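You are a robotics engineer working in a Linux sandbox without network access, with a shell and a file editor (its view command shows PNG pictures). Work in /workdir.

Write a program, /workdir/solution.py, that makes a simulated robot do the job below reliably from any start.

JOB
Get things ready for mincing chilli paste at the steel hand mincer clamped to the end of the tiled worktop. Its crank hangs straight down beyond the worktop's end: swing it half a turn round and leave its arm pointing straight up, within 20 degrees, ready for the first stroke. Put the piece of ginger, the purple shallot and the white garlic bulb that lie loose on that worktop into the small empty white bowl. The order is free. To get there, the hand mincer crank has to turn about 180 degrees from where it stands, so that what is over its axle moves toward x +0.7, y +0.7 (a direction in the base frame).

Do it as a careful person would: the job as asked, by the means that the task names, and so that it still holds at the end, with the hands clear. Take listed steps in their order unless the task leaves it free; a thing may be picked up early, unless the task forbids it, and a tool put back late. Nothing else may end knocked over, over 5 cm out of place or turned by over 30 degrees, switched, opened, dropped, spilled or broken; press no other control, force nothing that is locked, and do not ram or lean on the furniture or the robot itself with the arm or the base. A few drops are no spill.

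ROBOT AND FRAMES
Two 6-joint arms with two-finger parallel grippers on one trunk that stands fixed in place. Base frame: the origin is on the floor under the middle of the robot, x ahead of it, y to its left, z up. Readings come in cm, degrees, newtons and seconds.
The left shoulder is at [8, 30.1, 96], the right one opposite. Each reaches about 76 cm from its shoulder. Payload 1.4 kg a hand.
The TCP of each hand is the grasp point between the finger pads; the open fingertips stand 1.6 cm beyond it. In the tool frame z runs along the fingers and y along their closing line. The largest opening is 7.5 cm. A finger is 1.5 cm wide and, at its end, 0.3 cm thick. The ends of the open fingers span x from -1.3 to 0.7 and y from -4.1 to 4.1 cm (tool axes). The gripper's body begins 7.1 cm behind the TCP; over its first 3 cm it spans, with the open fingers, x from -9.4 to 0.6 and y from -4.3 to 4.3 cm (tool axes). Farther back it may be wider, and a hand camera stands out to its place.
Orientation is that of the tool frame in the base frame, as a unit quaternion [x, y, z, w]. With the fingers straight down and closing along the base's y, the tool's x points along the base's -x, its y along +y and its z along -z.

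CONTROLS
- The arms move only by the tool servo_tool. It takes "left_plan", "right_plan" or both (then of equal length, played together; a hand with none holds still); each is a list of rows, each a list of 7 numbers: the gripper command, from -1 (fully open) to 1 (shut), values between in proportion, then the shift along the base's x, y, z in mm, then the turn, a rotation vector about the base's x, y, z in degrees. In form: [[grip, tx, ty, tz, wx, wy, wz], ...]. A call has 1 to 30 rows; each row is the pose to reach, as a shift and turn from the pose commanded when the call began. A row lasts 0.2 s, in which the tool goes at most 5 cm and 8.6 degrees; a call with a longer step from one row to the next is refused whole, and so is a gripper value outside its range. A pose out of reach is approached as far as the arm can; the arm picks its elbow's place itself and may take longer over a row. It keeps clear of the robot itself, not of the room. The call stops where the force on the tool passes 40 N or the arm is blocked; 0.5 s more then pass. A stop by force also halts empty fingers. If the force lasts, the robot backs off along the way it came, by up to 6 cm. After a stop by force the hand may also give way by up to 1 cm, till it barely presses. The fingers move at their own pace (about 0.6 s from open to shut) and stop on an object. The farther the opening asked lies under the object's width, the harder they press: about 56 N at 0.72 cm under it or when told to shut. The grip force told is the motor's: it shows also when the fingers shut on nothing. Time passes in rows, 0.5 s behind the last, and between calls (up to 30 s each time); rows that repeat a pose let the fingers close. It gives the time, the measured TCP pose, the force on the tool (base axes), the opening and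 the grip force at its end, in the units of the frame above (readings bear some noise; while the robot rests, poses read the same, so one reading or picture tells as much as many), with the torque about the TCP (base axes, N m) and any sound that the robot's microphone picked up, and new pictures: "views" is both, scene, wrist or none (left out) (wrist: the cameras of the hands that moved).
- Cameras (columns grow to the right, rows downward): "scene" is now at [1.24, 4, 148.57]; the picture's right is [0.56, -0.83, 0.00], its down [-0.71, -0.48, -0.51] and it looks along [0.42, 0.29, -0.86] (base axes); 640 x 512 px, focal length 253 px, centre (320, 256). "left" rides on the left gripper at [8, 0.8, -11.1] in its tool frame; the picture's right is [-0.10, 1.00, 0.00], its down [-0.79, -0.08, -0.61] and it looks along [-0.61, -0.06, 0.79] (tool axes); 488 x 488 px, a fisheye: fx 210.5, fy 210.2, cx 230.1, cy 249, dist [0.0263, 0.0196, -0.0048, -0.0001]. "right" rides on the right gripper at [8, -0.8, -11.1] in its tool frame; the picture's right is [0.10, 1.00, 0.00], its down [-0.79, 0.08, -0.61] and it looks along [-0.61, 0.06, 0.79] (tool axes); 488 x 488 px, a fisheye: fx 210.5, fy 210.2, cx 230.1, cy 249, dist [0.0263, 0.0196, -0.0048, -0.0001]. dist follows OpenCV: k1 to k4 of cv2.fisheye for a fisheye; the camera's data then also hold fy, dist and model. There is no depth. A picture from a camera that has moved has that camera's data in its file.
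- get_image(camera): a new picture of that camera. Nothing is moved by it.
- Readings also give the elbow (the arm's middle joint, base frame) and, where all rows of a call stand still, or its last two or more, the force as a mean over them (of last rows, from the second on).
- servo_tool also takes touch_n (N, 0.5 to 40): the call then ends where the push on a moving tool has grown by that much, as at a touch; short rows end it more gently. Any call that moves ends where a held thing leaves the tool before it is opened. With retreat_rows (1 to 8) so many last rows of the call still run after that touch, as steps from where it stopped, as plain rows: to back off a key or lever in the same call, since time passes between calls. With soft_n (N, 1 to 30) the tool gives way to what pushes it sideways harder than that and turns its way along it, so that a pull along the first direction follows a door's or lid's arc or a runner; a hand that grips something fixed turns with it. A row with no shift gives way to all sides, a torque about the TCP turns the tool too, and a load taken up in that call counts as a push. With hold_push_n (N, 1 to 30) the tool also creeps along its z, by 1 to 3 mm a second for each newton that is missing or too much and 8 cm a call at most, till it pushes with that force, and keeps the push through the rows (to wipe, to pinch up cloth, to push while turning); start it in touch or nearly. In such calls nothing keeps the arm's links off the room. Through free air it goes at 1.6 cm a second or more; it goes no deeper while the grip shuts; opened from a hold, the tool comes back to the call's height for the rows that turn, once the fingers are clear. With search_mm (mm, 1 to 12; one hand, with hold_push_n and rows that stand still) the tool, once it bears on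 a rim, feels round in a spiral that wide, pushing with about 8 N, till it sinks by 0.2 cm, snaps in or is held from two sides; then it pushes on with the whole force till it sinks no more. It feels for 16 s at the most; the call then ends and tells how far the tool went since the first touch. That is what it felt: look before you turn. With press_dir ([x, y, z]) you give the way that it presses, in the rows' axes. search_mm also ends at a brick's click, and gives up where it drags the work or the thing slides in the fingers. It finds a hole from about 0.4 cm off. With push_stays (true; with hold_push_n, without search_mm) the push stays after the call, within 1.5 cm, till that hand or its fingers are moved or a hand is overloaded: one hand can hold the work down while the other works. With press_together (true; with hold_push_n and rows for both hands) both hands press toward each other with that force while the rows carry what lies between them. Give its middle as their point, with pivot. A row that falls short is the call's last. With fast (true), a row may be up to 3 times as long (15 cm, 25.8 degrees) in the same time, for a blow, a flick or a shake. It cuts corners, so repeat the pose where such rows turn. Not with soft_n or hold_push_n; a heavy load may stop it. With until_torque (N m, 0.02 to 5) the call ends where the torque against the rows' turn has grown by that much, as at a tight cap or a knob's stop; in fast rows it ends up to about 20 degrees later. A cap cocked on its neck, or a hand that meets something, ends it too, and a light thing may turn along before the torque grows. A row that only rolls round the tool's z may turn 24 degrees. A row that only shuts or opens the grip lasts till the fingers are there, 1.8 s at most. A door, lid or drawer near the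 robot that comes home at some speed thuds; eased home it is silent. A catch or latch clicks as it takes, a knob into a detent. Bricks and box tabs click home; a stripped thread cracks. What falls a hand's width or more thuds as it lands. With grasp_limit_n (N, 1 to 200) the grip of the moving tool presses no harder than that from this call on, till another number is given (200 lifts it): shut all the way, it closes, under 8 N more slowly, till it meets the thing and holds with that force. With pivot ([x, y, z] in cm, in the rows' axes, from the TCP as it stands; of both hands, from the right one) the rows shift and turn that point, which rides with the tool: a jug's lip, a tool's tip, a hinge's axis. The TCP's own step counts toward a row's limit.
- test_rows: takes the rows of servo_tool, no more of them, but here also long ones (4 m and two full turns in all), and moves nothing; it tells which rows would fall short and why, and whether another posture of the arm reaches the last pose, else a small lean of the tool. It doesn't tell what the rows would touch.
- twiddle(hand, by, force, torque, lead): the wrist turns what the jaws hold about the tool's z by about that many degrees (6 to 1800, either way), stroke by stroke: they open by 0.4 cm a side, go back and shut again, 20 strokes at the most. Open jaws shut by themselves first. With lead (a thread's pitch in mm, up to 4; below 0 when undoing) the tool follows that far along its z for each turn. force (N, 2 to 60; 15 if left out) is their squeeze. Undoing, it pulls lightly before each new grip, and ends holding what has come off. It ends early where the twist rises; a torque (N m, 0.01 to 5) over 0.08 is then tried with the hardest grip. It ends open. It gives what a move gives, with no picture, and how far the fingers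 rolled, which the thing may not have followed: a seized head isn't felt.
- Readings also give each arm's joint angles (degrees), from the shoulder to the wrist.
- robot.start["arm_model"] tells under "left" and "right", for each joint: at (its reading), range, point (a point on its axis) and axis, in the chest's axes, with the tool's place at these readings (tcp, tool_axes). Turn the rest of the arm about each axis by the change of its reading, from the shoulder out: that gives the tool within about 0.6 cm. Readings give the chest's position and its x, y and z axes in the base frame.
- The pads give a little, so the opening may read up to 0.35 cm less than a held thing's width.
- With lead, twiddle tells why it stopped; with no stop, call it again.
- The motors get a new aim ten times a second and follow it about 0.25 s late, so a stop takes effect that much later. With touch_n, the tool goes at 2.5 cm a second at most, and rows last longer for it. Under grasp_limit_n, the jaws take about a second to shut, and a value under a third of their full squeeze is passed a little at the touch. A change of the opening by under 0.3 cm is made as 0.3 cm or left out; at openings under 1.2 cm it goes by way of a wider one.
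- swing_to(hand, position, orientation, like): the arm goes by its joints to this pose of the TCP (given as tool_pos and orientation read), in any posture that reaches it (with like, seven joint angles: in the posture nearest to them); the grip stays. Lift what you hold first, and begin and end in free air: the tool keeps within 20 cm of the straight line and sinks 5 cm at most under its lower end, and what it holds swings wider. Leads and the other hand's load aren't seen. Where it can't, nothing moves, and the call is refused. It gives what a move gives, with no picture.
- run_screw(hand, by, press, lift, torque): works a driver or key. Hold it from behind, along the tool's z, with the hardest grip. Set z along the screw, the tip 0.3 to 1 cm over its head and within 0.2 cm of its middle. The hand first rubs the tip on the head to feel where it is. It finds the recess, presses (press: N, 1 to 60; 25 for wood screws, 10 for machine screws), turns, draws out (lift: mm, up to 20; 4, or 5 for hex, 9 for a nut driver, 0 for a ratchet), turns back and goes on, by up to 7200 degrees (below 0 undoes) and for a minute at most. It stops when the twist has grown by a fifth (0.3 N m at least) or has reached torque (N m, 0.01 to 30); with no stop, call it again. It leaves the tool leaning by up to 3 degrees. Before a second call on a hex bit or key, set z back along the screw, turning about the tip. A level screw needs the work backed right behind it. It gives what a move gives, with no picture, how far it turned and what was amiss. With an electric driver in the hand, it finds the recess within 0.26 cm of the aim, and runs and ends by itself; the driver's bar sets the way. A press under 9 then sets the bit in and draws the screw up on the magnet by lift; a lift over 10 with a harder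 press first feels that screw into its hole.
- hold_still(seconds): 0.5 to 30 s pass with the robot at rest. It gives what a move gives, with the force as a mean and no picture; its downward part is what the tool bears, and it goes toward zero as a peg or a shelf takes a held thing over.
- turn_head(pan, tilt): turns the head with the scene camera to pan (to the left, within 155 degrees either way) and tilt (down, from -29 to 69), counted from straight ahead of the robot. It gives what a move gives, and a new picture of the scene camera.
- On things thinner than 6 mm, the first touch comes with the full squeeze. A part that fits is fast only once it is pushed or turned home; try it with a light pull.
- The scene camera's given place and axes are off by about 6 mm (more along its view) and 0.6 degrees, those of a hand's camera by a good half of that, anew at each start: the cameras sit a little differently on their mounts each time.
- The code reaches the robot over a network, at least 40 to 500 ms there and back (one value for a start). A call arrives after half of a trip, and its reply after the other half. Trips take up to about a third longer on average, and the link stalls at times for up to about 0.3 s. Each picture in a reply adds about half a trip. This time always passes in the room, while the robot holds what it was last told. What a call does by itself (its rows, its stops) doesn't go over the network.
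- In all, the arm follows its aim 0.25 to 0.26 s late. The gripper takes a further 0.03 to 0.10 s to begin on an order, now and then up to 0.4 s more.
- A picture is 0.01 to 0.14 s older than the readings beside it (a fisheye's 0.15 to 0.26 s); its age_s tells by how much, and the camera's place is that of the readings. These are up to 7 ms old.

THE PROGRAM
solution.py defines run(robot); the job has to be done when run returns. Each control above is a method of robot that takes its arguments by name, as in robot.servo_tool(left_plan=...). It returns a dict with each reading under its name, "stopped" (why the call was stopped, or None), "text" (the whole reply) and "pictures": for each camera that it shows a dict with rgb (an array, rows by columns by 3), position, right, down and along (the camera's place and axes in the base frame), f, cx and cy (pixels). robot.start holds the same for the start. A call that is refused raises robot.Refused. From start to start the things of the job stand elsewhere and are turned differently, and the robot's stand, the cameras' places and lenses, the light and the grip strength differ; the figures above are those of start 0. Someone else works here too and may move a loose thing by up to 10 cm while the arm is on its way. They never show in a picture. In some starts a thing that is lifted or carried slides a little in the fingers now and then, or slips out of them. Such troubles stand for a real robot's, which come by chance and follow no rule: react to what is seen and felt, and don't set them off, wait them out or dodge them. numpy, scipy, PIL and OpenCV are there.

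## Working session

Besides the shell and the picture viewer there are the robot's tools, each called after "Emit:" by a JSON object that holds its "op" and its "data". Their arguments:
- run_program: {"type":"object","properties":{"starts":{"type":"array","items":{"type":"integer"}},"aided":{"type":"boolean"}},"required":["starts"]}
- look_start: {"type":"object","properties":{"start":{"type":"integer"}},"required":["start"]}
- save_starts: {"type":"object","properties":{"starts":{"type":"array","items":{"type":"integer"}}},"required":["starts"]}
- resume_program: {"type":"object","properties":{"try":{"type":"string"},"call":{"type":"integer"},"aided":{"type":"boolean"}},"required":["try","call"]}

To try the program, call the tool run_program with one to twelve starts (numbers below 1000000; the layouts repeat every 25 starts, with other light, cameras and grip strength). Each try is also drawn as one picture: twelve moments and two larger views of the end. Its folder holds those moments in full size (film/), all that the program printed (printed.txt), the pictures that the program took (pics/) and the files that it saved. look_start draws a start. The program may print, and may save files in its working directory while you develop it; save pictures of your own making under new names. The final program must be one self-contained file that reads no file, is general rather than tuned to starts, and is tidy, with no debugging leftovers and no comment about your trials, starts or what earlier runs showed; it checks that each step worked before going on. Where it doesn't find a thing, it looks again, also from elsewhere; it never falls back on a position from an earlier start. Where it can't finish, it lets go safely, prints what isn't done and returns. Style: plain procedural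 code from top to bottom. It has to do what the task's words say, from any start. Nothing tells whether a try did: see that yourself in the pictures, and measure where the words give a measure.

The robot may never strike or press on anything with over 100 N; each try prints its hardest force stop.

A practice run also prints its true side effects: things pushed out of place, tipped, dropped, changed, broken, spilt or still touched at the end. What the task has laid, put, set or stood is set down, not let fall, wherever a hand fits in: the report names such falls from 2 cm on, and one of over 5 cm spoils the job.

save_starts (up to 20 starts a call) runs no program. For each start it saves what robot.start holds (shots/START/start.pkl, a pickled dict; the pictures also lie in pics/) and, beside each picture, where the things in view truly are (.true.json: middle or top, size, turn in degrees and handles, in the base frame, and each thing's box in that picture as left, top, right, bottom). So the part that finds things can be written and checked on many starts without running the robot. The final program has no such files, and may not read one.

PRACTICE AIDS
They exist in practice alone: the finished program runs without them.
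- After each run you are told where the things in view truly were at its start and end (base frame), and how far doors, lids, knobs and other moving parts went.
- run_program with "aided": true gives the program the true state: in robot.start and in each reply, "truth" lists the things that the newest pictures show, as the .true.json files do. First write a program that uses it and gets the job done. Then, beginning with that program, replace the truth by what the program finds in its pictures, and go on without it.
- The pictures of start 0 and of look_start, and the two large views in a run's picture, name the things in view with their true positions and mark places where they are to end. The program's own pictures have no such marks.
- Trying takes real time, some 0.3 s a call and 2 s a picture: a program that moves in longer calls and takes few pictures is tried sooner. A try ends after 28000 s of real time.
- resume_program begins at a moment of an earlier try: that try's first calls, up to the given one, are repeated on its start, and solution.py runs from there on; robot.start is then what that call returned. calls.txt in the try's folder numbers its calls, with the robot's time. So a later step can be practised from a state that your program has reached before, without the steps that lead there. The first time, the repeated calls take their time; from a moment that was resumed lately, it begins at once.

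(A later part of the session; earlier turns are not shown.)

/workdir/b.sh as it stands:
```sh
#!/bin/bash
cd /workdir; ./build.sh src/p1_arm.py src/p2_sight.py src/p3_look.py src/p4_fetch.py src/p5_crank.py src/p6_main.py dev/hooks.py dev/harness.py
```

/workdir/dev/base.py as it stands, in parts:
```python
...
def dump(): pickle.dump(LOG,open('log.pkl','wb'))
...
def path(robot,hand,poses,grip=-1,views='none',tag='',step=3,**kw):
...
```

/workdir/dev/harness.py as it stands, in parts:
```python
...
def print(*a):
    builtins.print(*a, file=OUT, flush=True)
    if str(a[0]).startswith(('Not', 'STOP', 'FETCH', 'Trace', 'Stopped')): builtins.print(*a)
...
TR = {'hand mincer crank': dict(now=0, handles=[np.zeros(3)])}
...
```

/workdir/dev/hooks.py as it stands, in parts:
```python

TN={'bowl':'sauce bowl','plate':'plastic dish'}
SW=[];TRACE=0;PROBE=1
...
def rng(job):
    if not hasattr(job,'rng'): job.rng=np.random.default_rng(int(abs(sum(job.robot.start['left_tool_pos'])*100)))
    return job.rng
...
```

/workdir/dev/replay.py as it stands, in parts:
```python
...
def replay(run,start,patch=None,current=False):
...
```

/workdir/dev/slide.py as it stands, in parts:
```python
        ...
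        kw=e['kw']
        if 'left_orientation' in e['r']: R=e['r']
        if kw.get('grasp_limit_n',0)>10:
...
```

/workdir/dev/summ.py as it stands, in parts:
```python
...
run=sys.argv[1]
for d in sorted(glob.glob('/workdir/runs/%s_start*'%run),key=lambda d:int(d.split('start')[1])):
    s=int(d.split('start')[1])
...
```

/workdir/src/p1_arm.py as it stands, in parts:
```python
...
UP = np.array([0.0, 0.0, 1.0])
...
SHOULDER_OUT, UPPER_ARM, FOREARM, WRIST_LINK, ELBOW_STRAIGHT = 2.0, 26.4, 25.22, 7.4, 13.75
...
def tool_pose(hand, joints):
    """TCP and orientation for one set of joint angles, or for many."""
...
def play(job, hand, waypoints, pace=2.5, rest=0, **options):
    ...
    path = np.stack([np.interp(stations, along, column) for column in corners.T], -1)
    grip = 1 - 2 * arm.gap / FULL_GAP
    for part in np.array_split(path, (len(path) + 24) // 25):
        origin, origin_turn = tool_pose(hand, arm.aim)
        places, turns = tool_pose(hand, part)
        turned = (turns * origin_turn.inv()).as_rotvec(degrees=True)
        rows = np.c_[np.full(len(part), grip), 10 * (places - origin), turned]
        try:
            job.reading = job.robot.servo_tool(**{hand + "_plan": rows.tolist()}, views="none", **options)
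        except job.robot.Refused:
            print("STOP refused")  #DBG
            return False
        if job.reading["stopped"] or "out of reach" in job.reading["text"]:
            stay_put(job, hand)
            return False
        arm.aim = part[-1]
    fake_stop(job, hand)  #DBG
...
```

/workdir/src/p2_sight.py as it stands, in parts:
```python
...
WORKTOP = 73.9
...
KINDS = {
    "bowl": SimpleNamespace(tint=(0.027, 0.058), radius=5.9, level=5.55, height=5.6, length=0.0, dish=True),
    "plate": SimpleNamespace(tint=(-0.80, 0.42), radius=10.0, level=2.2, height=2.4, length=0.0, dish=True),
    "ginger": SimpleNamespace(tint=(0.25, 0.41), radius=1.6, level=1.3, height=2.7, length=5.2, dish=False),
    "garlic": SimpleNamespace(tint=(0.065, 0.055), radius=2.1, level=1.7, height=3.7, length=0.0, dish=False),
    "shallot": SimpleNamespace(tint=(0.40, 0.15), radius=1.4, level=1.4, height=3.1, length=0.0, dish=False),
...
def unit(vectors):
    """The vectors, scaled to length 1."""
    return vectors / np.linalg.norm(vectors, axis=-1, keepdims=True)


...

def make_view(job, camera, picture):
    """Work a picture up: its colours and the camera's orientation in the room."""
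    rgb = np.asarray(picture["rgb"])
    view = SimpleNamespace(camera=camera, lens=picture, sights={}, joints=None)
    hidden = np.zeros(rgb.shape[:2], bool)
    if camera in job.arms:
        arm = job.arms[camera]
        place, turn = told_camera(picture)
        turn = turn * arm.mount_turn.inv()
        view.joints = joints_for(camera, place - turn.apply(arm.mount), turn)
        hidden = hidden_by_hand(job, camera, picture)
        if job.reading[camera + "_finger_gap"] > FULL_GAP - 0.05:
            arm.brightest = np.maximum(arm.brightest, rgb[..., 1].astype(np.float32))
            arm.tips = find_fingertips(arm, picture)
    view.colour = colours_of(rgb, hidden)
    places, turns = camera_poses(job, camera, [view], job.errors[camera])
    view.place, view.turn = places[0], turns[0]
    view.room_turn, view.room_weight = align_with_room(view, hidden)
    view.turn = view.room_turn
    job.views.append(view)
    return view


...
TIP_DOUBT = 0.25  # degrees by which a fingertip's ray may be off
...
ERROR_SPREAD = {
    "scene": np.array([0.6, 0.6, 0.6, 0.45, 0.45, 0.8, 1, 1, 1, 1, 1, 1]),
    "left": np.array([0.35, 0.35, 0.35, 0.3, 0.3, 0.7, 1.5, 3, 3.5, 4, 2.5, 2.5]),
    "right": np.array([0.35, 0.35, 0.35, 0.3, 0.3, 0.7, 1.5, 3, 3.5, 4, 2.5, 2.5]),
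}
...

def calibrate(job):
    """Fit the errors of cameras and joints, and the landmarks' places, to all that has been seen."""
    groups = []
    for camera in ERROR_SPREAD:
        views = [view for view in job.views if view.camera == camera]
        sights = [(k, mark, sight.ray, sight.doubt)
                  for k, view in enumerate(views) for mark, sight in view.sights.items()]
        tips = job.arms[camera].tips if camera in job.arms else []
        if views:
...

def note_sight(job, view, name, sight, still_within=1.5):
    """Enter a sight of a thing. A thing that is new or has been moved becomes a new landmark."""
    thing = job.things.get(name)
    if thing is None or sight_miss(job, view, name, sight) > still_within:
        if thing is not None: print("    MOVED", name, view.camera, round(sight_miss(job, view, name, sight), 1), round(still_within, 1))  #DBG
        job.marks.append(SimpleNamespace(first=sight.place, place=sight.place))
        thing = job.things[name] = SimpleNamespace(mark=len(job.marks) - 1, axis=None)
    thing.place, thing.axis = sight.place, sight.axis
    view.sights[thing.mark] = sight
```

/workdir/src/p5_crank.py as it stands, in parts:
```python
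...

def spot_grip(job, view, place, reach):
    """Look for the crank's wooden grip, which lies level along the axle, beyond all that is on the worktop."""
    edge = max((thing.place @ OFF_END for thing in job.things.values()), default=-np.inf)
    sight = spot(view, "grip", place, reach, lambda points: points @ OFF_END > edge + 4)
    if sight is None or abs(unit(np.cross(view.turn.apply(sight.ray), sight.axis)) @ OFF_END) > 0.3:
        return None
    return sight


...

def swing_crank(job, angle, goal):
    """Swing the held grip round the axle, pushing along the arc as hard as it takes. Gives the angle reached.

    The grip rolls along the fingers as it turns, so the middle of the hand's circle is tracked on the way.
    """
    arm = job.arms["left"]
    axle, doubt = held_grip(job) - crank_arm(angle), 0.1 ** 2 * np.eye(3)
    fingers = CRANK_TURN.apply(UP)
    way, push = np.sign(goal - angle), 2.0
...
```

Emit:
{"op": "run_program", "data": {"starts": [1421,2623,320], "aided": true}}

```text
start 1421: the program ran to its end; ended at 274 s after 216 calls; force stops 0; side effects: none; picture: runs/035_start1421/film.png
truly, at the start (base frame, cm): hand mincer crank middle [58.4, 53.3, 79.6], turned to 0.0 degrees (shut 0.0, open 360.0); ginger middle [43.8, 15.6, 75.2], turned -143.0 degrees; sauce bowl middle [58.9, 2.6, 76.7], turned 30.0 degrees; shallot middle [51.8, 14.1, 75.4], turned 124.0 degrees; garlic middle [48.4, 7.3, 75.8], turned 136.0 degrees; chilli middle [53.6, 33.8, 74.4], turned 6.0 degrees; chilli middle [53.2, 28.5, 74.5], turned 165.0 degrees; chilli middle [58.5, 38.0, 74.5], turned -109.0 degrees; chilli middle [63.1, 27.2, 75.2], turned -150.0 degrees; chilli middle [65.6, 26.3, 75.3], turned 40.0 degrees
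truly, at the end (base frame, cm): hand mincer crank middle [58.3, 53.2, 97.3], turned to 179.0 degrees (shut 0.0, open 360.0); ginger middle [57.5, 3.1, 76.7], turned -133.0 degrees; sauce bowl middle [58.4, 2.3, 76.7], turned 26.0 degrees; shallot middle [61.1, 2.9, 76.9], turned -89.0 degrees; garlic middle [59.5, -0.1, 77.4], turned 92.0 degrees; chilli middle [53.6, 33.8, 74.4], turned 6.0 degrees; chilli middle [53.2, 28.5, 74.5], turned 165.0 degrees; chilli middle [58.5, 38.0, 74.5], turned -109.0 degrees; chilli middle [63.1, 27.2, 75.2], turned -150.0 degrees; chilli middle [65.6, 26.3, 75.3], turned 40.0 degrees
truly, parts that move: hand mincer crank turns from 0 (shut) to 360 (open) degrees: 0 at the start, 0 to 179 on the way, 179 at the end
STOP-REACH 60 ["right hand out of reach, approached as far as the arm can: row 1 (row 1: the arm can't take that pose from this posture; short by 0.0 cm and 4.0 degrees)"]

start 2623: the program ran to its end; ended at 316 s after 226 calls; force stops 0; side effects: none; picture: runs/035_start2623/film.png
truly, at the start (base frame, cm): hand mincer crank middle [61.9, 49.8, 79.6], turned to 0.0 degrees (shut 0.0, open 360.0); ginger middle [48.0, 16.6, 75.2], turned 38.0 degrees; sauce bowl middle [66.5, -5.5, 76.7], turned -43.0 degrees; shallot middle [55.2, 6.8, 75.4], turned 52.0 degrees; garlic middle [42.1, 6.4, 75.8], turned -17.0 degrees; chilli middle [56.8, 24.9, 74.5], turned 165.0 degrees; chilli middle [57.1, 30.3, 74.4], turned 6.0 degrees; chilli middle [62.0, 34.5, 74.5], turned -109.0 degrees
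truly, at the end (base frame, cm): hand mincer crank middle [62.9, 50.7, 97.2], turned to 188.7 degrees (shut 0.0, open 360.0); ginger middle [66.6, -4.0, 76.7], turned 9.0 degrees; sauce bowl middle [66.5, -5.5, 76.7], turned -43.0 degrees; shallot middle [64.9, -8.1, 76.8], turned 13.0 degrees; garlic middle [68.3, -7.4, 77.3], turned -110.0 degrees; chilli middle [57.1, 30.3, 74.4], turned 6.0 degrees; chilli middle [56.8, 24.9, 74.5], turned 165.0 degrees; chilli middle [62.0, 34.5, 74.5], turned -109.0 degrees; chilli middle [66.7, 23.7, 75.2], turned -150.0 degrees
truly, parts that move: hand mincer crank turns from 0 (shut) to 360 (open) degrees: 0 at the start, 0 to 188.7 on the way, 188.7 at the end

start 320: the program ran to its end; ended at 326 s after 210 calls; force stops 0; side effects: none; picture: runs/035_start320/film.png
truly, at the start (base frame, cm): hand mincer crank middle [61.9, 49.8, 79.6], turned to 0.0 degrees (shut 0.0, open 360.0); ginger middle [48.2, 13.4, 75.2], turned 156.0 degrees; sauce bowl middle [58.7, 4.9, 76.7], turned -135.0 degrees; shallot middle [39.7, 3.7, 75.4], turned -134.0 degrees; garlic middle [54.6, -4.9, 75.8], turned -53.0 degrees; chilli middle [56.8, 24.9, 74.5], turned 165.0 degrees; chilli middle [57.1, 30.3, 74.4], turned 6.0 degrees; chilli middle [62.0, 34.5, 74.5], turned -109.0 degrees
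truly, at the end (base frame, cm): hand mincer crank middle [61.6, 49.4, 97.3], turned to 176.8 degrees (shut 0.0, open 360.0); ginger middle [59.4, 5.4, 76.7], turned 139.0 degrees; sauce bowl middle [58.5, 4.5, 76.7], turned -128.0 degrees; shallot middle [55.8, 6.8, 78.5], turned -136.0 degrees; garlic middle [56.9, 2.5, 77.3], turned 112.0 degrees; chilli middle [57.1, 30.3, 74.4], turned 6.0 degrees; chilli middle [56.8, 24.9, 74.5], turned 165.0 degrees; chilli middle [62.0, 34.5, 74.5], turned -109.0 degrees; chilli middle [66.7, 23.7, 75.2], turned -150.0 degrees
truly, parts that move: hand mincer crank turns from 0 (shut) to 360 (open) degrees: 0 at the start, 0 to 176.8 on the way, 176.8 at the end
```

```bash
cd /workdir; python3 dev/summ.py 035; for s in 2623 1421; do echo == $s; cut -c1-170 runs/035_start$s/dbg.txt | grep -E "stay|grip|crank|MOVED" | tail -32; done
```

```text
320 gi r1.3 z2.8 ga r2.6 z3.4 sh r3.5 z4.6 down [3.1, 5.5, 5.5] bowl 0.4 7 crank [('180.8', '177', '176.8')] fails 0 caught 0 unseen 0
1421 gi r1.2 z2.8 ga r2.6 z3.5 sh r2.8 z3.0 down [2.9, 4.6, 5.1] bowl 0.6 -4 crank [('180.8', '183', '179.0')] fails 0 caught 0 unseen 0
2623 gi r1.5 z2.8 ga r2.6 z3.4 sh r3.1 z2.9 down [3.8, 5.9, 4.8] bowl 0.0 0 crank [('181.2', '195', '188.7')] fails 0 caught 0 unseen 0
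== 2623
  stay 81 right lead [-0.24 -0.14 -0.88] went [ 0.04 -0.06  0.04] gap 7.48 7.48 F 0.1 0.1 t 0.9
  stay 88 right lead [-0.13  0.03 -0.27] went [-0.02 -0.07  0.01] gap 4.06 4.06 F 16.2 16.3 t 0.9
  stay 92 right lead [ 0.27 -0.12 -0.34] went [0.   0.02 0.04] gap 4.06 4.06 F 16.3 16.4 t 1.0
  stay 96 right lead [-0.02 -0.1  -0.86] went [-0.22 -0.09 -0.23] gap 4.06 4.06 F 16.3 16.5 t 0.9
  stay 100 right lead [ 0.42  0.02 -0.13] went [-0.01  0.04  0.03] gap 4.06 4.06 F 17.0 15.9 t 0.9
  stay 102 right lead [ 0.18 -0.04  0.18] went [-0.01  0.02  0.  ] gap 4.06 4.06 F 15.8 16.9 t 0.9
  stay 105 right lead [ 0.02 -0.02  0.  ] went [0. 0. 0.] gap 5.16 5.16 F 0.1 0.0 t 0.9
  stay 108 right lead [0.26 0.19 1.33] went [-0.01 -0.02 -0.15] gap 5.16 5.16 F 0.0 0.0 t 1.0
  stay 113 right lead [-0.1  -0.02 -0.92] went [ 0.08 -0.04  0.13] gap 7.45 7.45 F 0.0 0.1 t 1.0
  stay 126 right lead [-0.24 -0.23 -1.08] went [ 0.03 -0.01  0.1 ] gap 6.18 6.18 F 0.0 0.1 t 0.9
  stay 128 right lead [-0.08  0.03 -0.5 ] went [ 0.05 -0.04  0.04] gap 6.18 6.18 F 0.1 0.0 t 0.9
  stay 132 right lead [-0.18  0.01 -0.71] went [ 0.08 -0.1   0.06] gap 6.18 6.18 F 0.1 0.0 t 0.9
  stay 135 right lead [-0.12 -0.05 -0.67] went [0.11 0.03 0.15] gap 6.18 6.18 F 0.0 0.0 t 0.9
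  stay 137 right lead [-0.04 -0.09 -0.59] went [0.1  0.04 0.19] gap 6.18 6.18 F 0.0 0.0 t 1.0
  stay 139 right lead [-0.13 -0.11 -0.71] went [0.12 0.05 0.22] gap 6.18 6.18 F 0.0 0.0 t 1.0
  stay 143 right lead [0.33 0.26 1.48] went [ 0.17 -0.1  -0.17] gap 2.46 2.46 F 17.0 15.9 t 0.9
  stay 149 right lead [-0.12 -0.37 -1.  ] went [-0.08  0.04 -0.02] gap 2.46 2.46 F 16.7 16.7 t 0.9
  stay 153 right lead [-0.43 -0.34 -1.48] went [0.   0.01 0.09] gap 2.46 2.46 F 17.0 16.7 t 1.0
  stay 157 right lead [-0.74 -0.2  -1.5 ] went [-0.02 -0.05  0.06] gap 2.46 2.46 F 16.6 16.2 t 1.0
  stay 172 left lead [-0.04 -0.3  -0.23] went [0.01 0.02 0.03] gap 7.51 7.51 F 0.1 0.0 t 0.9
  grip 18 True (1.03, 0.0) [-1.58  0.98  0.63]
  stay 182 left lead [ 0.1   0.01 -0.22] went [ 0.02 -0.05  0.04] gap 7.51 7.51 F 0.1 0.2 t 0.9
  stay 184 left lead [-0.02  0.05 -0.03] went [ 0.02 -0.04  0.  ] gap 7.51 7.51 F 0.0 0.0 t 0.9
  grip 13 True (1.03, 0.0) [-3.81  0.55  1.99]
  grip 7 True (0.59, 0.0) [-2.99  0.42  1.84]
  stay 196 left lead [ 0.27 -0.71  0.77] went [-0.1   0.18 -0.07] gap 2.26 2.26 F 8.0 8.1 t 0.9
  stay 203 left lead [ 2.17 -0.16  6.38] went [-0.13  0.03 -0.28] gap 2.32 2.32 F 6.3 7.0 t 1.0
  stay 207 left lead [1.11 0.46 5.37] went [-0.24 -0.16 -0.88] gap 2.38 2.29 F 9.5 4.6 t 0.9
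  stay 209 left lead [0.9  0.79 5.42] went [-0.08 -0.13 -0.41] gap 2.32 2.32 F 7.7 6.4 t 0.9
  stay 219 left lead [-0.03  0.15  0.08] went [ 0.02 -0.07  0.  ] gap 2.32 2.32 F 6.1 6.1 t 0.9
  stay 221 left lead [-0.02  0.06  0.01] went [ 0.01 -0.03  0.  ] gap 7.51 7.51 F 0.1 0.0 t 1.1
crank 181.2 seen 195 true 188.7 170(177):6.3/-2.5 177(185):6.9/-2.4 181(189):7.1/-2.3
== 1421
  stay 19 left lead [0.   0.01 0.01] went [0. 0. 0.] gap 7.5 7.5 F 0.0 0.2 t 0.7
  stay 21 left lead [ 0.17 -0.26 -0.15] went [-0.01 -0.09  0.03] gap 7.5 7.5 F 0.0 0.0 t 0.8
  stay 26 left lead [-0.02  0.12  0.22] went [-0.11  0.   -0.15] gap 7.5 7.5 F 0.0 0.1 t 0.8
  stay 51 right lead [0.15 0.12 0.62] went [-0.15 -0.07 -0.25] gap 3.19 3.19 F 17.4 16.8 t 0.8
  stay 67 right lead [0.4  0.18 1.42] went [-0.08 -0.07 -0.11] gap 4.29 4.29 F 0.0 0.0 t 0.8
  stay 81 left lead [-0.32  0.08 -0.76] went [0.08 0.   0.02] gap 7.5 7.5 F 0.0 0.0 t 0.7
  stay 86 left lead [-0.39  0.01 -0.64] went [-0.05  0.08 -0.08] gap 7.5 7.5 F 0.0 0.1 t 0.8
  stay 88 left lead [ 0.05 -0.06  0.08] went [ 0.    0.03 -0.01] gap 7.5 7.5 F 0.0 0.0 t 0.8
  stay 94 left lead [ 0.45 -0.16 -0.15] went [-0.09 -0.01  0.01] gap 3.88 3.88 F 17.1 17.8 t 0.7
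  stay 99 left lead [-0.05  0.07 -0.75] went [-0.07 -0.05  0.02] gap 3.88 3.88 F 17.3 17.3 t 0.8
  stay 105 left lead [-0.19  0.2  -0.77] went [-0.04 -0.06  0.04] gap 4.98 4.98 F 0.0 0.1 t 0.8
  stay 108 left lead [ 0.53 -0.15  1.46] went [-0.03 -0.02  0.  ] gap 4.98 4.98 F 0.0 0.0 t 0.8
  stay 117 left lead [ 0.01 -0.1   0.55] went [-0.09  0.11 -0.13] gap 6.17 6.17 F 0.1 0.3 t 0.8
  stay 125 left lead [-0.24  0.4  -0.7 ] went [ 0.01 -0.07  0.03] gap 6.17 6.17 F 0.2 0.1 t 0.7
  stay 129 left lead [-0.05  0.2  -0.43] went [-0.05 -0.09  0.04] gap 6.17 6.17 F 0.1 0.0 t 0.8
  stay 141 left lead [-0.53  0.04 -1.07] went [ 0.04 -0.03  0.02] gap 2.64 2.64 F 17.4 16.5 t 0.8
  stay 144 left lead [-0.67  0.11 -0.55] went [0.07 0.03 0.05] gap 2.64 2.64 F 15.4 16.2 t 0.8
  stay 153 left lead [ 0.31 -0.32  1.34] went [-0.01  0.01 -0.02] gap 3.74 3.74 F 0.1 0.1 t 0.8
  grip 18 True (0.84, 0.07) [ 1.   -1.81  0.02]
  grip 13 True (0.68, 0.0) [ 0.89 -1.7   0.05]
  stay 172 left lead [-0.04  0.03 -0.65] went [-0.01 -0.03 -0.02] gap 7.45 7.45 F 0.1 0.1 t 0.8
  grip 7 True (0.68, 0.0) [ 0.98 -1.7   0.08]
  stay 175 left lead [-0.09  0.07 -0.69] went [ 0.06 -0.01  0.11] gap 7.45 7.45 F 0.1 0.0 t 0.8
  stay 177 left lead [-0.07  0.06 -0.44] went [ 0.02 -0.04  0.01] gap 7.45 7.45 F 0.1 0.0 t 0.7
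  stay 188 left lead [ 1.15 -0.1   2.81] went [-0.07  0.02 -0.11] gap 2.17 2.17 F 7.6 7.3 t 0.8
  stay 190 left lead [1.4  0.03 3.58] went [-0.06 -0.01 -0.09] gap 2.17 2.17 F 7.8 8.2 t 0.8
  stay 197 left lead [1.26 0.83 4.72] went [-0.15 -0.16 -0.43] gap 2.17 2.17 F 7.8 7.5 t 0.8
  stay 202 left lead [0.78 1.39 3.37] went [-0.03 -0.07 -0.13] gap 2.19 2.19 F 8.7 9.0 t 0.8
  stay 206 left lead [0.24 1.37 1.98] went [ 0.03 -0.19 -0.09] gap 2.15 2.15 F 6.6 6.8 t 0.8
  stay 209 left lead [-0.02  0.1   0.03] went [ 0.03 -0.08  0.04] gap 2.15 2.15 F 6.1 5.8 t 0.7
  stay 211 left lead [-0.03  0.07 -0.04] went [ 0.01 -0.03  0.  ] gap 7.43 7.43 F 0.1 0.1 t 0.8
crank 180.8 seen 183 true 179.0 166(165):4.9/0.4 173(172):5.1/0.5 181(179):5.2/0.4
```

```bash
cd /workdir; sed -i "s/^FAKE_ON=.*/FAKE_ON=''/" dev/hooks.py; ./b.sh; cat dev/fit2.py | head -70; for r in $(ls runs | cut -d_ -f1 | sort -u); do echo -n "$r:$(ls runs/${r}_*/log.pkl 2>/dev/null | wc -l) "; done; nproc; free -g | head -2; df -h /workdir | tail -1
```

```text
1501 solution.py
from man import *
DATA=pickle.load(open('data.pkl','rb'))
def campose(h,d,x):
    q=d['q'].copy();p0,R0=fk(h,q);q[IDX]+=x[:6];p1,R1=fk(h,q)
    dR=R1*R0.inv();c=d['tcp']+p1-p0+dR.apply(d['p']['position']-d['tcp'])+R1.apply(x[9:12])
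    return c,dR*Rot.from_rotvec(R0.apply(x[6:9]),degrees=True),p1-p0
for (s,h),ds in DATA.items():
    x=np.zeros(12);sig=np.r_[1,1,1,3,3,3,.4,.4,.4,.3,.3,.3]
    for gate in [0,6,4,3,2]:
        for d in ds:
            LM,pl=landmarks(d['TR'],d['TR']['hand mincer crank']['pivot']);c,R,_=campose(h,d,x);M=[]
            for n,P,area,w in LM:
                r=np.linalg.norm(P-c);e=(P-c)/r
                cand=[(np.degrees(np.arccos(min(1,R.apply(v)@e))),v) for v,a in d['B'][n] if .3<a/(area*(215/r)**2)<2]
                if cand:
                    a,v=min(cand,key=lambda t:t[0])
                    if a<gate: M.append((P,v,w,n))
            d['M']=M
        def f(x,split=False):
            o=[];b=[]
            for d in ds:
                c,R,_=campose(h,d,x);o.append((R*d['R'].inv()).as_rotvec(degrees=True))
                for P,v,w,n in d['M']: b.append(w*np.degrees(np.cross(R.apply(v),(P-c)/np.linalg.norm(P-c))))
            if split: return np.array(o),np.array(b)
            return np.r_[x/sig,np.ravel(o)/.4,np.ravel(b)/.7]
        x=least_squares(f,x,loss='soft_l1').x
    o,b=f(x,True)
    print(s,h,'off',x[:6],'cam',x[6:],'ori rms',np.sqrt((o**2).mean(0)),'bear',len(b),np.median(np.linalg.norm(b,axis=1)).round(2),'tcp err',np.mean([campose(h,d,x)[2] for d in ds],0))
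    for d in ds:
        c,R,_=campose(h,d,x);p=dict(d['p']);p['position']=c
        for k in['right','down','along']: p[k]=d['R'].apply(p[k])
        d['pc']=p
pickle.dump(DATA,open('data2.pkl','wb'))
002:0 004:0 005:1 006:1 007:2 008:4 009:0 010:4 011:12 012:1 013:3 014:3 015:2 016:1 017:2 018:6 019:0 020:8 021:6 022:6 023:4 024:8 025:0 026:3 027:4 028:6 029:6 030:8 031:8 032:0 033:4 034:0 035:3 2
               total        used        free      shared  buff/cache   available
Mem:               3           0           3           0           0           3
/dev/vda        252G  8.4G   73G  11% /
```

```bash
cd /workdir/dev; mkdir -p /tmp/cs; cat > c1.py <<'E'
import sys,glob,io,contextlib,traceback;from replay import *
from multiprocessing import Pool
import cv2;cv2.setNumThreads(1)
TN={'bowl':'sauce bowl','plate':'plastic dish'}
def one(d):
    run,s=d.split('/')[-1].split('_start');out='/tmp/cs/%s_%s.pkl'%(run,s)
    if os.path.exists(out): return
    R={};names={};swings=[];cals=[]
    def patch(G):
        mv,ns,sg,sw,cal=G['make_view'],G['note_sight'],G['spot_grip'],G['swing_crank'],G['calibrate']
        def make_view(job,camera,picture):
            v=mv(job,camera,picture);v.TR=dict(G['TR']);v.i=G['FAKE'].i;R['job']=job;v.grip=None
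            v.load=camera in job.arms and job.arms[camera].load is not None;v.tips=list(job.arms[camera].tips) if camera in job.arms else [];return v
        def note_sight(job,view,name,*a,**k):
            ns(job,view,name,*a,**k);names[job.things[name].mark]=name
        def spot_grip(job,view,*a):
            view.grip=sg(job,view,*a);return view.grip
        def swing(job,*a):
            i=G['FAKE'].i;r=sw(job,*a);L=G['FAKE'].L
            swings.append(dict(i=i,args=a,reached=r,rd=[(e['r']['left_tool_pos'],e['r']['left_orientation'],e['TR']['hand mincer crank']['now'] if e['r'].get('truth') else None) for e in L[i:G['FAKE'].i+1] if e['call']=='servo_tool'],end=L[-1]['TR'].get('hand mincer crank',{}).get('now')));return r
        G.update(make_view=make_view,note_sight=note_sight,spot_grip=spot_grip,swing_crank=swing)
    try:
        with contextlib.redirect_stdout(io.StringIO()): G=replay(run,int(s),patch)
    except Exception: print(d,traceback.format_exc()[-200:]);return
    job=R['job']
    for v in job.views: v.lens={k:x for k,x in v.lens.items() if k!='rgb'};v.colour=None
    pickle.dump(dict(views=job.views,names=names,marks=job.marks,errors=job.errors,swings=swings,arms={h:(a.mount,a.mount_turn,a.tips) for h,a in job.arms.items()}),open(out,'wb'))
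    print(run,s,len(job.views),len(swings),flush=True)
D=[d for r in sys.argv[1:] for d in sorted(glob.glob('/workdir/runs/%s_start*'%r))]
with Pool(2) as P: P.map(one,D,1)
E
OMP_NUM_THREADS=1 OPENBLAS_NUM_THREADS=1 timeout 570 python3 c1.py 018 020 021 022 023 026 035 | tr '\n' ';'
```

```text
018 1 26 1;018 2 30 1;018 3 25 1;018 5 28 1;018 4 53 1;018 7 36 1;020 11 27 1;020 12 32 1;020 13 29 1;020 10 61 1;020 14 35 1;020 7 49 1;020 8 30 1;020 9 32 1;021 15 28 1;021 16 28 1;021 17 25 1;021 18 26 1;021 19 26 1;022 21 25 1;021 20 28 1;022 22 28 1;022 23 28 1;022 41 28 1;022 24 38 1;022 57 28 1;023 16 59 5;023 23 42 2;023 3 55 5;026 22 28 1;026 3310 28 1;026 411 28 1;023 24 110 5;035 1421 28 1;035 2623 29 1;035 320 28 1;
```

```bash
cd /workdir/dev; cat > c2.py <<'E'
import glob,pickle,sys
exec(open('../src/p1_arm.py').read()+open('../src/p2_sight.py').read())
np.set_printoptions(suppress=True,linewidth=220,precision=2)
TN={'bowl':'sauce bowl','plate':'plastic dish'}
def truth(v,name):
    t=v.TR.get(TN.get(name,name))
    if t is None: return None
    T=np.array(t['centre'],float)
    if KINDS[name].dish: T[2]=WORKTOP+KINDS[name].level
    return T
def gravity(hand,q):
    # torque per joint of point masses: elbow, wrist, hand (N m)
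    def pts(q):
        p,R=tool_pose(hand,q);h,s,e=np.radians(q[:,:3]).T
        z1=UPPER_ARM*np.cos(s);z2=z1+FOREARM*np.cos(s+e-np.radians(ELBOW_STRAIGHT))
        return 1.0*z1+0.8*z2+0.9*(p+R.apply([-3.5,0,-11]))[:,2]
    return np.stack([-(pts(q+0.01*np.eye(6)[k])-pts(q))/np.radians(0.01)*9.81/100 for k in range(6)],1)
def load(f):
    D=pickle.load(open(f,'rb'));out=[]
    for hand in('left','right'):
        V=[v for v in D['views'] if v.camera==hand];S=[]
        for k,v in enumerate(V):
            for m,s in v.sights.items():
                T=truth(v,D['names'][m])
                if T is not None: S.append((k,T,s.ray,s.doubt,D['names'][m]))
            if v.grip is not None: S.append((k,np.array(v.TR['hand mincer crank']['handles'][0]),v.grip.ray,2*v.grip.doubt,'grip'))
        if len(V)<9: continue
        q=np.array([v.joints for v in V])
        out.append(SimpleNamespace(f=f[8:-4],hand=hand,q=q,g=gravity(hand,q),V=V,fr=Rotation.concatenate([v.room_turn.inv() for v in V]),W=np.array([v.room_weight for v in V]),S=[np.array(c) for c in zip(*S)],mount=D['arms'][hand][0],mt=D['arms'][hand][1],tips=np.array(D['arms'][hand][2])))
    return out
def res(d,x,dq,split=False):
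    p,R=tool_pose(d.hand,d.q+x[6:12]+dq);p,R=p+R.apply(d.mount),R*d.mt
    p,R=p+R.apply(x[3:6]),R*Rotation.from_rotvec(x[:3],degrees=True)
    a=np.einsum('nij,nj->ni',d.W,(R*d.fr).as_rotvec(degrees=True))/2
    k,T,rays,dbt,_=d.S;b=np.degrees(R[k].apply(rays)-unit(T-p[k]))/dbt[:,None]/2
    if split: return a,b,p,R
    c=[]
    if len(d.tips): c=np.degrees(Rotation.from_rotvec(x[:3],degrees=True).apply(d.tips[:,1])-unit(d.mt.inv().apply(d.tips[:,0]-d.mount)-x[3:6]))/TIP_DOUBT/2
    return np.r_[x[:12]/ERROR_SPREAD[d.hand]/2,a.ravel(),b.ravel(),np.ravel(c)]
if __name__=='__main__':
    DS=[d for f in sorted(glob.glob('/tmp/cs/*.pkl')) if '023_' not in f for d in load(f)]
    print(len(DS),'gravity mean',np.mean([d.g.mean(0) for d in DS],0),'sd',np.mean([d.g.std(0) for d in DS],0))
    tot=np.zeros(2);X=[]
    for d in DS:
        f0=least_squares(lambda x:res(d,x,0),np.zeros(12),loss='cauchy')
        g=d.g-d.g.mean(0);sp=np.array([.5,.5,3,3,3])
        f1=least_squares(lambda x:np.r_[res(d,x,g*np.r_[0,x[12:]]),x[12:]/sp/2],np.r_[f0.x,np.zeros(5)],loss='cauchy')
        tot+=f0.cost,f1.cost;X.append(np.r_[f0.x,f1.x[12:]]);print(d.f,d.hand,len(d.V),'%.1f %.1f'%(f0.cost,f1.cost),f0.x[6:],f1.x[12:])
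    print(tot);print(np.mean(X,0));print(np.std(X,0))
E
OMP_NUM_THREADS=1 python3 c2.py
```

```text
43 gravity mean [-0.    9.3   4.19  0.45 -0.    0.01] sd [0.   1.42 0.61 0.32 0.07 0.03]
018_1 left 21 38.4 22.4 [-0.53 -1.6   4.3  -5.09  0.14 -0.58] [ 0.42 -0.02  0.73  1.59  1.59]
018_2 right 20 26.0 23.1 [-1.    1.2  -1.96  2.27 -1.67 -3.31] [-0.09 -0.53  0.82  1.99  4.18]
018_3 left 21 22.4 15.6 [-0.47 -0.65  1.46 -2.36 -0.62  0.27] [0.23 0.03 0.61 2.72 0.96]
018_4 left 16 16.0 12.8 [ 0.41  1.05 -2.01  2.78 -0.28 -0.78] [-0.06  0.22  0.63  1.28 -0.75]
018_4 right 27 10.1 8.3 [ 0.55  0.07 -0.5   0.65  1.12  1.97] [ 0.12 -0.12  1.02  1.63  1.98]
018_5 left 16 9.7 9.4 [-0.42  0.22 -0.2   0.37 -1.82 -1.86] [-0.01 -0.11  0.06  0.78  0.8 ]
018_7 left 15 25.8 17.8 [-0.98 -2.75  4.71 -5.31 -0.61 -1.91] [0.36 0.1  0.32 0.45 5.2 ]
018_7 right 15 9.6 8.4 [-0.64 -0.13  0.47 -0.68 -1.1  -1.34] [ 0.05 -0.4  -0.22  0.92  0.73]
020_10 left 33 30.5 25.7 [ 0.6   0.45 -0.74  1.58  0.55  0.05] [0.02 0.45 0.54 0.48 2.57]
020_11 left 22 26.3 22.9 [-0.93  0.65 -1.39  1.36 -3.43 -1.48] [-0.06  0.08  0.52  3.61 -2.35]
020_12 left 17 36.4 27.4 [ 1.15  3.84 -5.89  7.38  0.42  2.75] [-0.4   0.85  0.49  0.19 -1.38]
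020_12 right 10 13.1 9.8 [-1.22  0.98 -1.62  2.11 -1.57  1.52] [-0.09  0.19  1.09 -4.05  1.43]
020_13 left 11 13.0 10.2 [ 0.74  0.51 -0.55  0.82  0.86 -0.83] [ 0.06  0.18  0.97  2.54 -2.49]
020_13 right 14 10.3 7.5 [-0.95  0.87 -0.88  0.8  -2.   -3.52] [ 0.02 -0.53 -0.13  2.89  5.12]
020_14 left 11 9.6 6.8 [ 1.11  0.97 -1.53  2.73  0.86 -3.44] [-0.13  0.6   1.14  2.06 -0.57]
020_14 right 19 26.5 25.2 [-0.76  1.16 -2.39  3.51 -0.24  1.5 ] [-0.02 -0.68  1.02 -1.19  0.8 ]
020_7 left 25 48.3 35.5 [-0.35  1.38  3.95 -8.62 -0.33 -1.77] [ 0.44  0.01 -0.05  3.2   9.73]
020_7 right 14 7.1 5.7 [-0.58 -0.22  0.22 -0.19 -1.11 -1.31] [ 0.1  -0.24  0.2  -1.55  0.83]
020_8 left 16 14.0 12.8 [ 0.52  1.03 -1.94  2.66  0.34  4.04] [-0.07  0.21  0.32 -0.85 -2.15]
020_8 right 10 20.4 17.6 [ 1.03 -0.2   0.21 -1.75  0.34 -3.23] [ 0.17  0.19 -0.89  3.74  1.6 ]
020_9 left 26 39.9 35.1 [ 0.81  1.77 -3.11  3.98 -1.44 -3.71] [-0.14  0.32  0.55  0.77 -0.09]
021_15 left 11 16.0 10.1 [ 0.58  1.19 -1.99  3.15 -0.34 -2.25] [-0.09  0.49  1.23  2.34  1.38]
021_15 right 13 8.6 7.9 [ 0.1   0.1  -0.62  0.91  0.1  -1.78] [ 0.03 -0.29  0.94 -1.44  1.15]
021_16 left 16 13.5 11.8 [-0.79 -0.1  -0.21  0.05 -2.15  1.11] [ 0.05  0.1   0.71 -1.53 -0.51]
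021_17 left 21 20.4 15.0 [ 0.49  1.55 -2.78  3.5   0.07 -2.22] [-0.06  0.25  0.64  3.65 -2.78]
021_18 left 22 16.6 16.1 [ 0.73  0.72 -1.48  2.59  0.2  -2.91] [ 0.01  0.08 -0.22  0.19 -2.05]
021_19 left 22 16.6 15.1 [ 0.25  0.68 -1.28  1.26  0.07  0.14] [ 0.01  0.26  0.24 -0.1  -0.55]
021_20 left 16 17.1 15.9 [ 0.67  1.   -2.14  3.39  0.53  0.08] [-0.04  0.13  0.55  3.2  -1.17]
022_21 left 21 39.0 27.9 [-1.59 -1.92  5.54 -7.8  -2.06 -0.31] [ 0.45 -0.26  0.83  3.98  6.48]
022_22 left 11 8.7 7.4 [-0.53  1.92 -2.48  2.75 -2.71  0.3 ] [-0.09  0.19  0.25  1.37  0.93]
022_22 right 13 21.3 18.9 [-1.23  1.59 -2.87  5.03 -0.27  3.14] [-0.13 -0.15  0.09  5.25  3.08]
022_23 right 18 35.7 30.1 [-1.9   1.48 -3.88  6.74 -1.71 -4.5 ] [-0.22 -0.79  2.17 -3.61  4.3 ]
022_24 left 22 26.6 16.1 [-1.14 -2.12  3.63 -4.64 -2.03 -2.28] [ 0.35 -0.16  0.87  1.01  2.18]
022_41 left 16 13.8 12.7 [-0.84 -0.27 -0.04  0.11 -2.13  1.07] [ 0.07  0.09  0.53 -0.55  1.11]
022_57 left 11 19.2 13.8 [-0.85 -0.6   4.15 -6.92 -0.51 -1.55] [0.37 0.03 0.81 0.56 4.56]
022_57 right 13 9.3 7.6 [-0.63 -0.26  0.24 -0.01 -1.06 -1.15] [ 0.11 -0.38 -0.22  0.15  0.53]
026_22 left 16 17.3 13.9 [-0.39  1.8  -2.84  3.32 -2.61  0.31] [-0.15  0.3   0.44  1.54  1.28]
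026_3310 left 11 12.5 11.5 [ 0.47  0.38 -1.01  1.94  0.54  0.03] [ 0.01  0.28  0.56 -0.03  2.04]
026_3310 right 13 14.9 11.0 [-1.02  1.66 -3.74  5.88 -0.17 -2.47] [-0.13 -0.36  1.74 -3.42  0.14]
026_411 left 21 21.7 18.5 [-0.99  0.74 -1.76  1.79 -3.39 -1.62] [-0.04  0.02  0.75  1.59 -4.78]
035_1421 left 16 37.6 21.1 [-1.43 -2.04  5.05 -7.08 -1.9  -0.24] [ 0.52 -0.22  0.53  1.41  3.96]
035_2623 right 18 36.5 29.5 [-1.78  2.14 -3.96  6.24 -1.79 -5.21] [-0.17 -1.39  2.35 -0.69  6.06]
035_320 left 16 13.2 11.6 [ 0.79  0.75 -1.75  3.14  0.6   0.03] [-0.08  0.16  0.46  2.63 -0.61]
[889.62 703.65]
[ 0.05  0.09  0.1  -0.05  0.16 -0.33 -0.3   0.49 -0.59  0.8  -0.8  -0.91  0.04 -0.02  0.6   0.95  1.27]
[0.36 0.24 0.22 0.26 0.43 0.54 0.85 1.25 2.62 3.84 1.2  2.   0.2  0.39 0.59 2.04 2.78]
```

```bash
cd /workdir/dev; cat > c3.py <<'E'
from c2 import *
DS=[d for f in sorted(glob.glob('/tmp/cs/*.pkl')) if '023_' not in f for d in load(f)]
RV=lambda v:Rotation.from_rotvec(v,degrees=True)
def res2(d,x,model,sp):
    p,R=model(d,x[6:]);p,R=p+R.apply(d.mount),R*d.mt
    p,R=p+R.apply(x[3:6]),R*RV(x[:3])
    a=np.einsum('nij,nj->ni',d.W,(R*d.fr).as_rotvec(degrees=True))/2
    k,T,rays,dbt,_=d.S;b=np.degrees(R[k].apply(rays)-unit(T-p[k]))/dbt[:,None]/2
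    c=[]
    if len(d.tips): c=np.degrees(RV(x[:3]).apply(d.tips[:,1])-unit(d.mt.inv().apply(d.tips[:,0]-d.mount)-x[3:6]))/TIP_DOUBT/2
    return np.r_[x/np.r_[ERROR_SPREAD[d.hand][:6],sp]/2,a.ravel(),b.ravel(),np.ravel(c)]
def H(d): return RV(d.q[:,:1]*UP)
def m0(d,x): return tool_pose(d.hand,d.q+x)
def m2(d,x):
    p=tool_pose(d.hand,d.q)[0];R=tool_pose(d.hand,d.q+np.r_[x[0],0,0,x[1:4]])[1];return p+H(d).apply(x[4:7]),R
def m2b(d,x):
    p=tool_pose(d.hand,d.q)[0];R=tool_pose(d.hand,d.q+np.r_[x[0],0,0,x[1:4]])[1];return p+x[4:7],R
def m3(d,x):
    p,R=tool_pose(d.hand,d.q+x[:6]);return p+H(d).apply(x[6:9]),R
def m4(d,x):
    p,R=tool_pose(d.hand,d.q+x[:6]);return p+R.apply(x[6:9]),R
def m5(d,x):
    return tool_pose(d.hand,d.q+x[:6]+x[6:12]*(d.q-[0,50,70,30,0,0])/57)
def m6(d,x):
    p,R=tool_pose(d.hand,d.q+x[:6]);return p+x[6:9],R
J=[1.5,3,3.5,4,2.5,2.5]
M={'m0':(m0,J),'m2':(m2,[2,3,2.5,2.5,.5,.5,.5]),'m2b':(m2b,[2,3,2.5,2.5,.5,.5,.5]),'m3':(m3,J+[1.5]*3),'m4':(m4,J+[1.5]*3),'m5':(m5,J+[2]*6),'m6':(m6,J+[1.5]*3)}
if __name__=='__main__':
  for n in sys.argv[1:] or M:
    m,sp=M[n];F=[least_squares(lambda x:res2(d,x,m,sp),np.zeros(6+len(sp)),loss='cauchy') for d in DS];X=np.array([f.x[6:] for f in F])
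    print(n,'%.0f'%sum(f.cost for f in F),'mean',X.mean(0),'sd',X.std(0))
    if sys.argv[1:]:
        for d,f in zip(DS,F): print('  ',d.f,d.hand,'%.1f'%f.cost,f.x[6:])
E
OMP_NUM_THREADS=1 python3 c3.py
```

```text
m0 890 mean [-0.3   0.49 -0.59  0.8  -0.8  -0.91] sd [0.85 1.25 2.62 3.84 1.2  2.  ]
m2 798 mean [-0.42  0.71 -0.84 -0.97 -0.15 -0.08 -0.16] sd [0.38 2.59 1.14 2.02 0.25 0.67 0.51]
m2b 769 mean [-0.38  0.73 -0.82 -0.94  0.04 -0.06 -0.18] sd [0.37 2.62 1.14 2.02 0.31 0.64 0.56]
m3 614 mean [-0.31  0.49 -0.82  1.07 -0.78 -0.87 -0.05 -0.01  0.02] sd [0.38 0.57 0.88 2.95 1.11 2.02 0.93 0.72 0.6 ]
m4 797 mean [-0.29  0.73 -0.59  0.53 -0.8  -0.83  0.06 -0.09 -0.51] sd [0.83 1.02 2.73 4.32 1.19 1.99 0.2  0.25 0.8 ]
m5 595 mean [-0.24  0.14 -0.38  1.03 -0.83 -0.92 -0.72 -0.35 -0.47 -0.44 -0.68 -0.03] sd [0.6  2.12 3.52 3.78 1.18 2.03 0.97 0.79 0.69 0.33 0.94 0.17]
m6 536 mean [-0.35  0.33 -0.28  0.74 -0.78 -0.89  0.16  0.16  0.11] sd [0.36 0.44 1.06 2.46 1.12 2.04 1.18 0.29 0.49]
```

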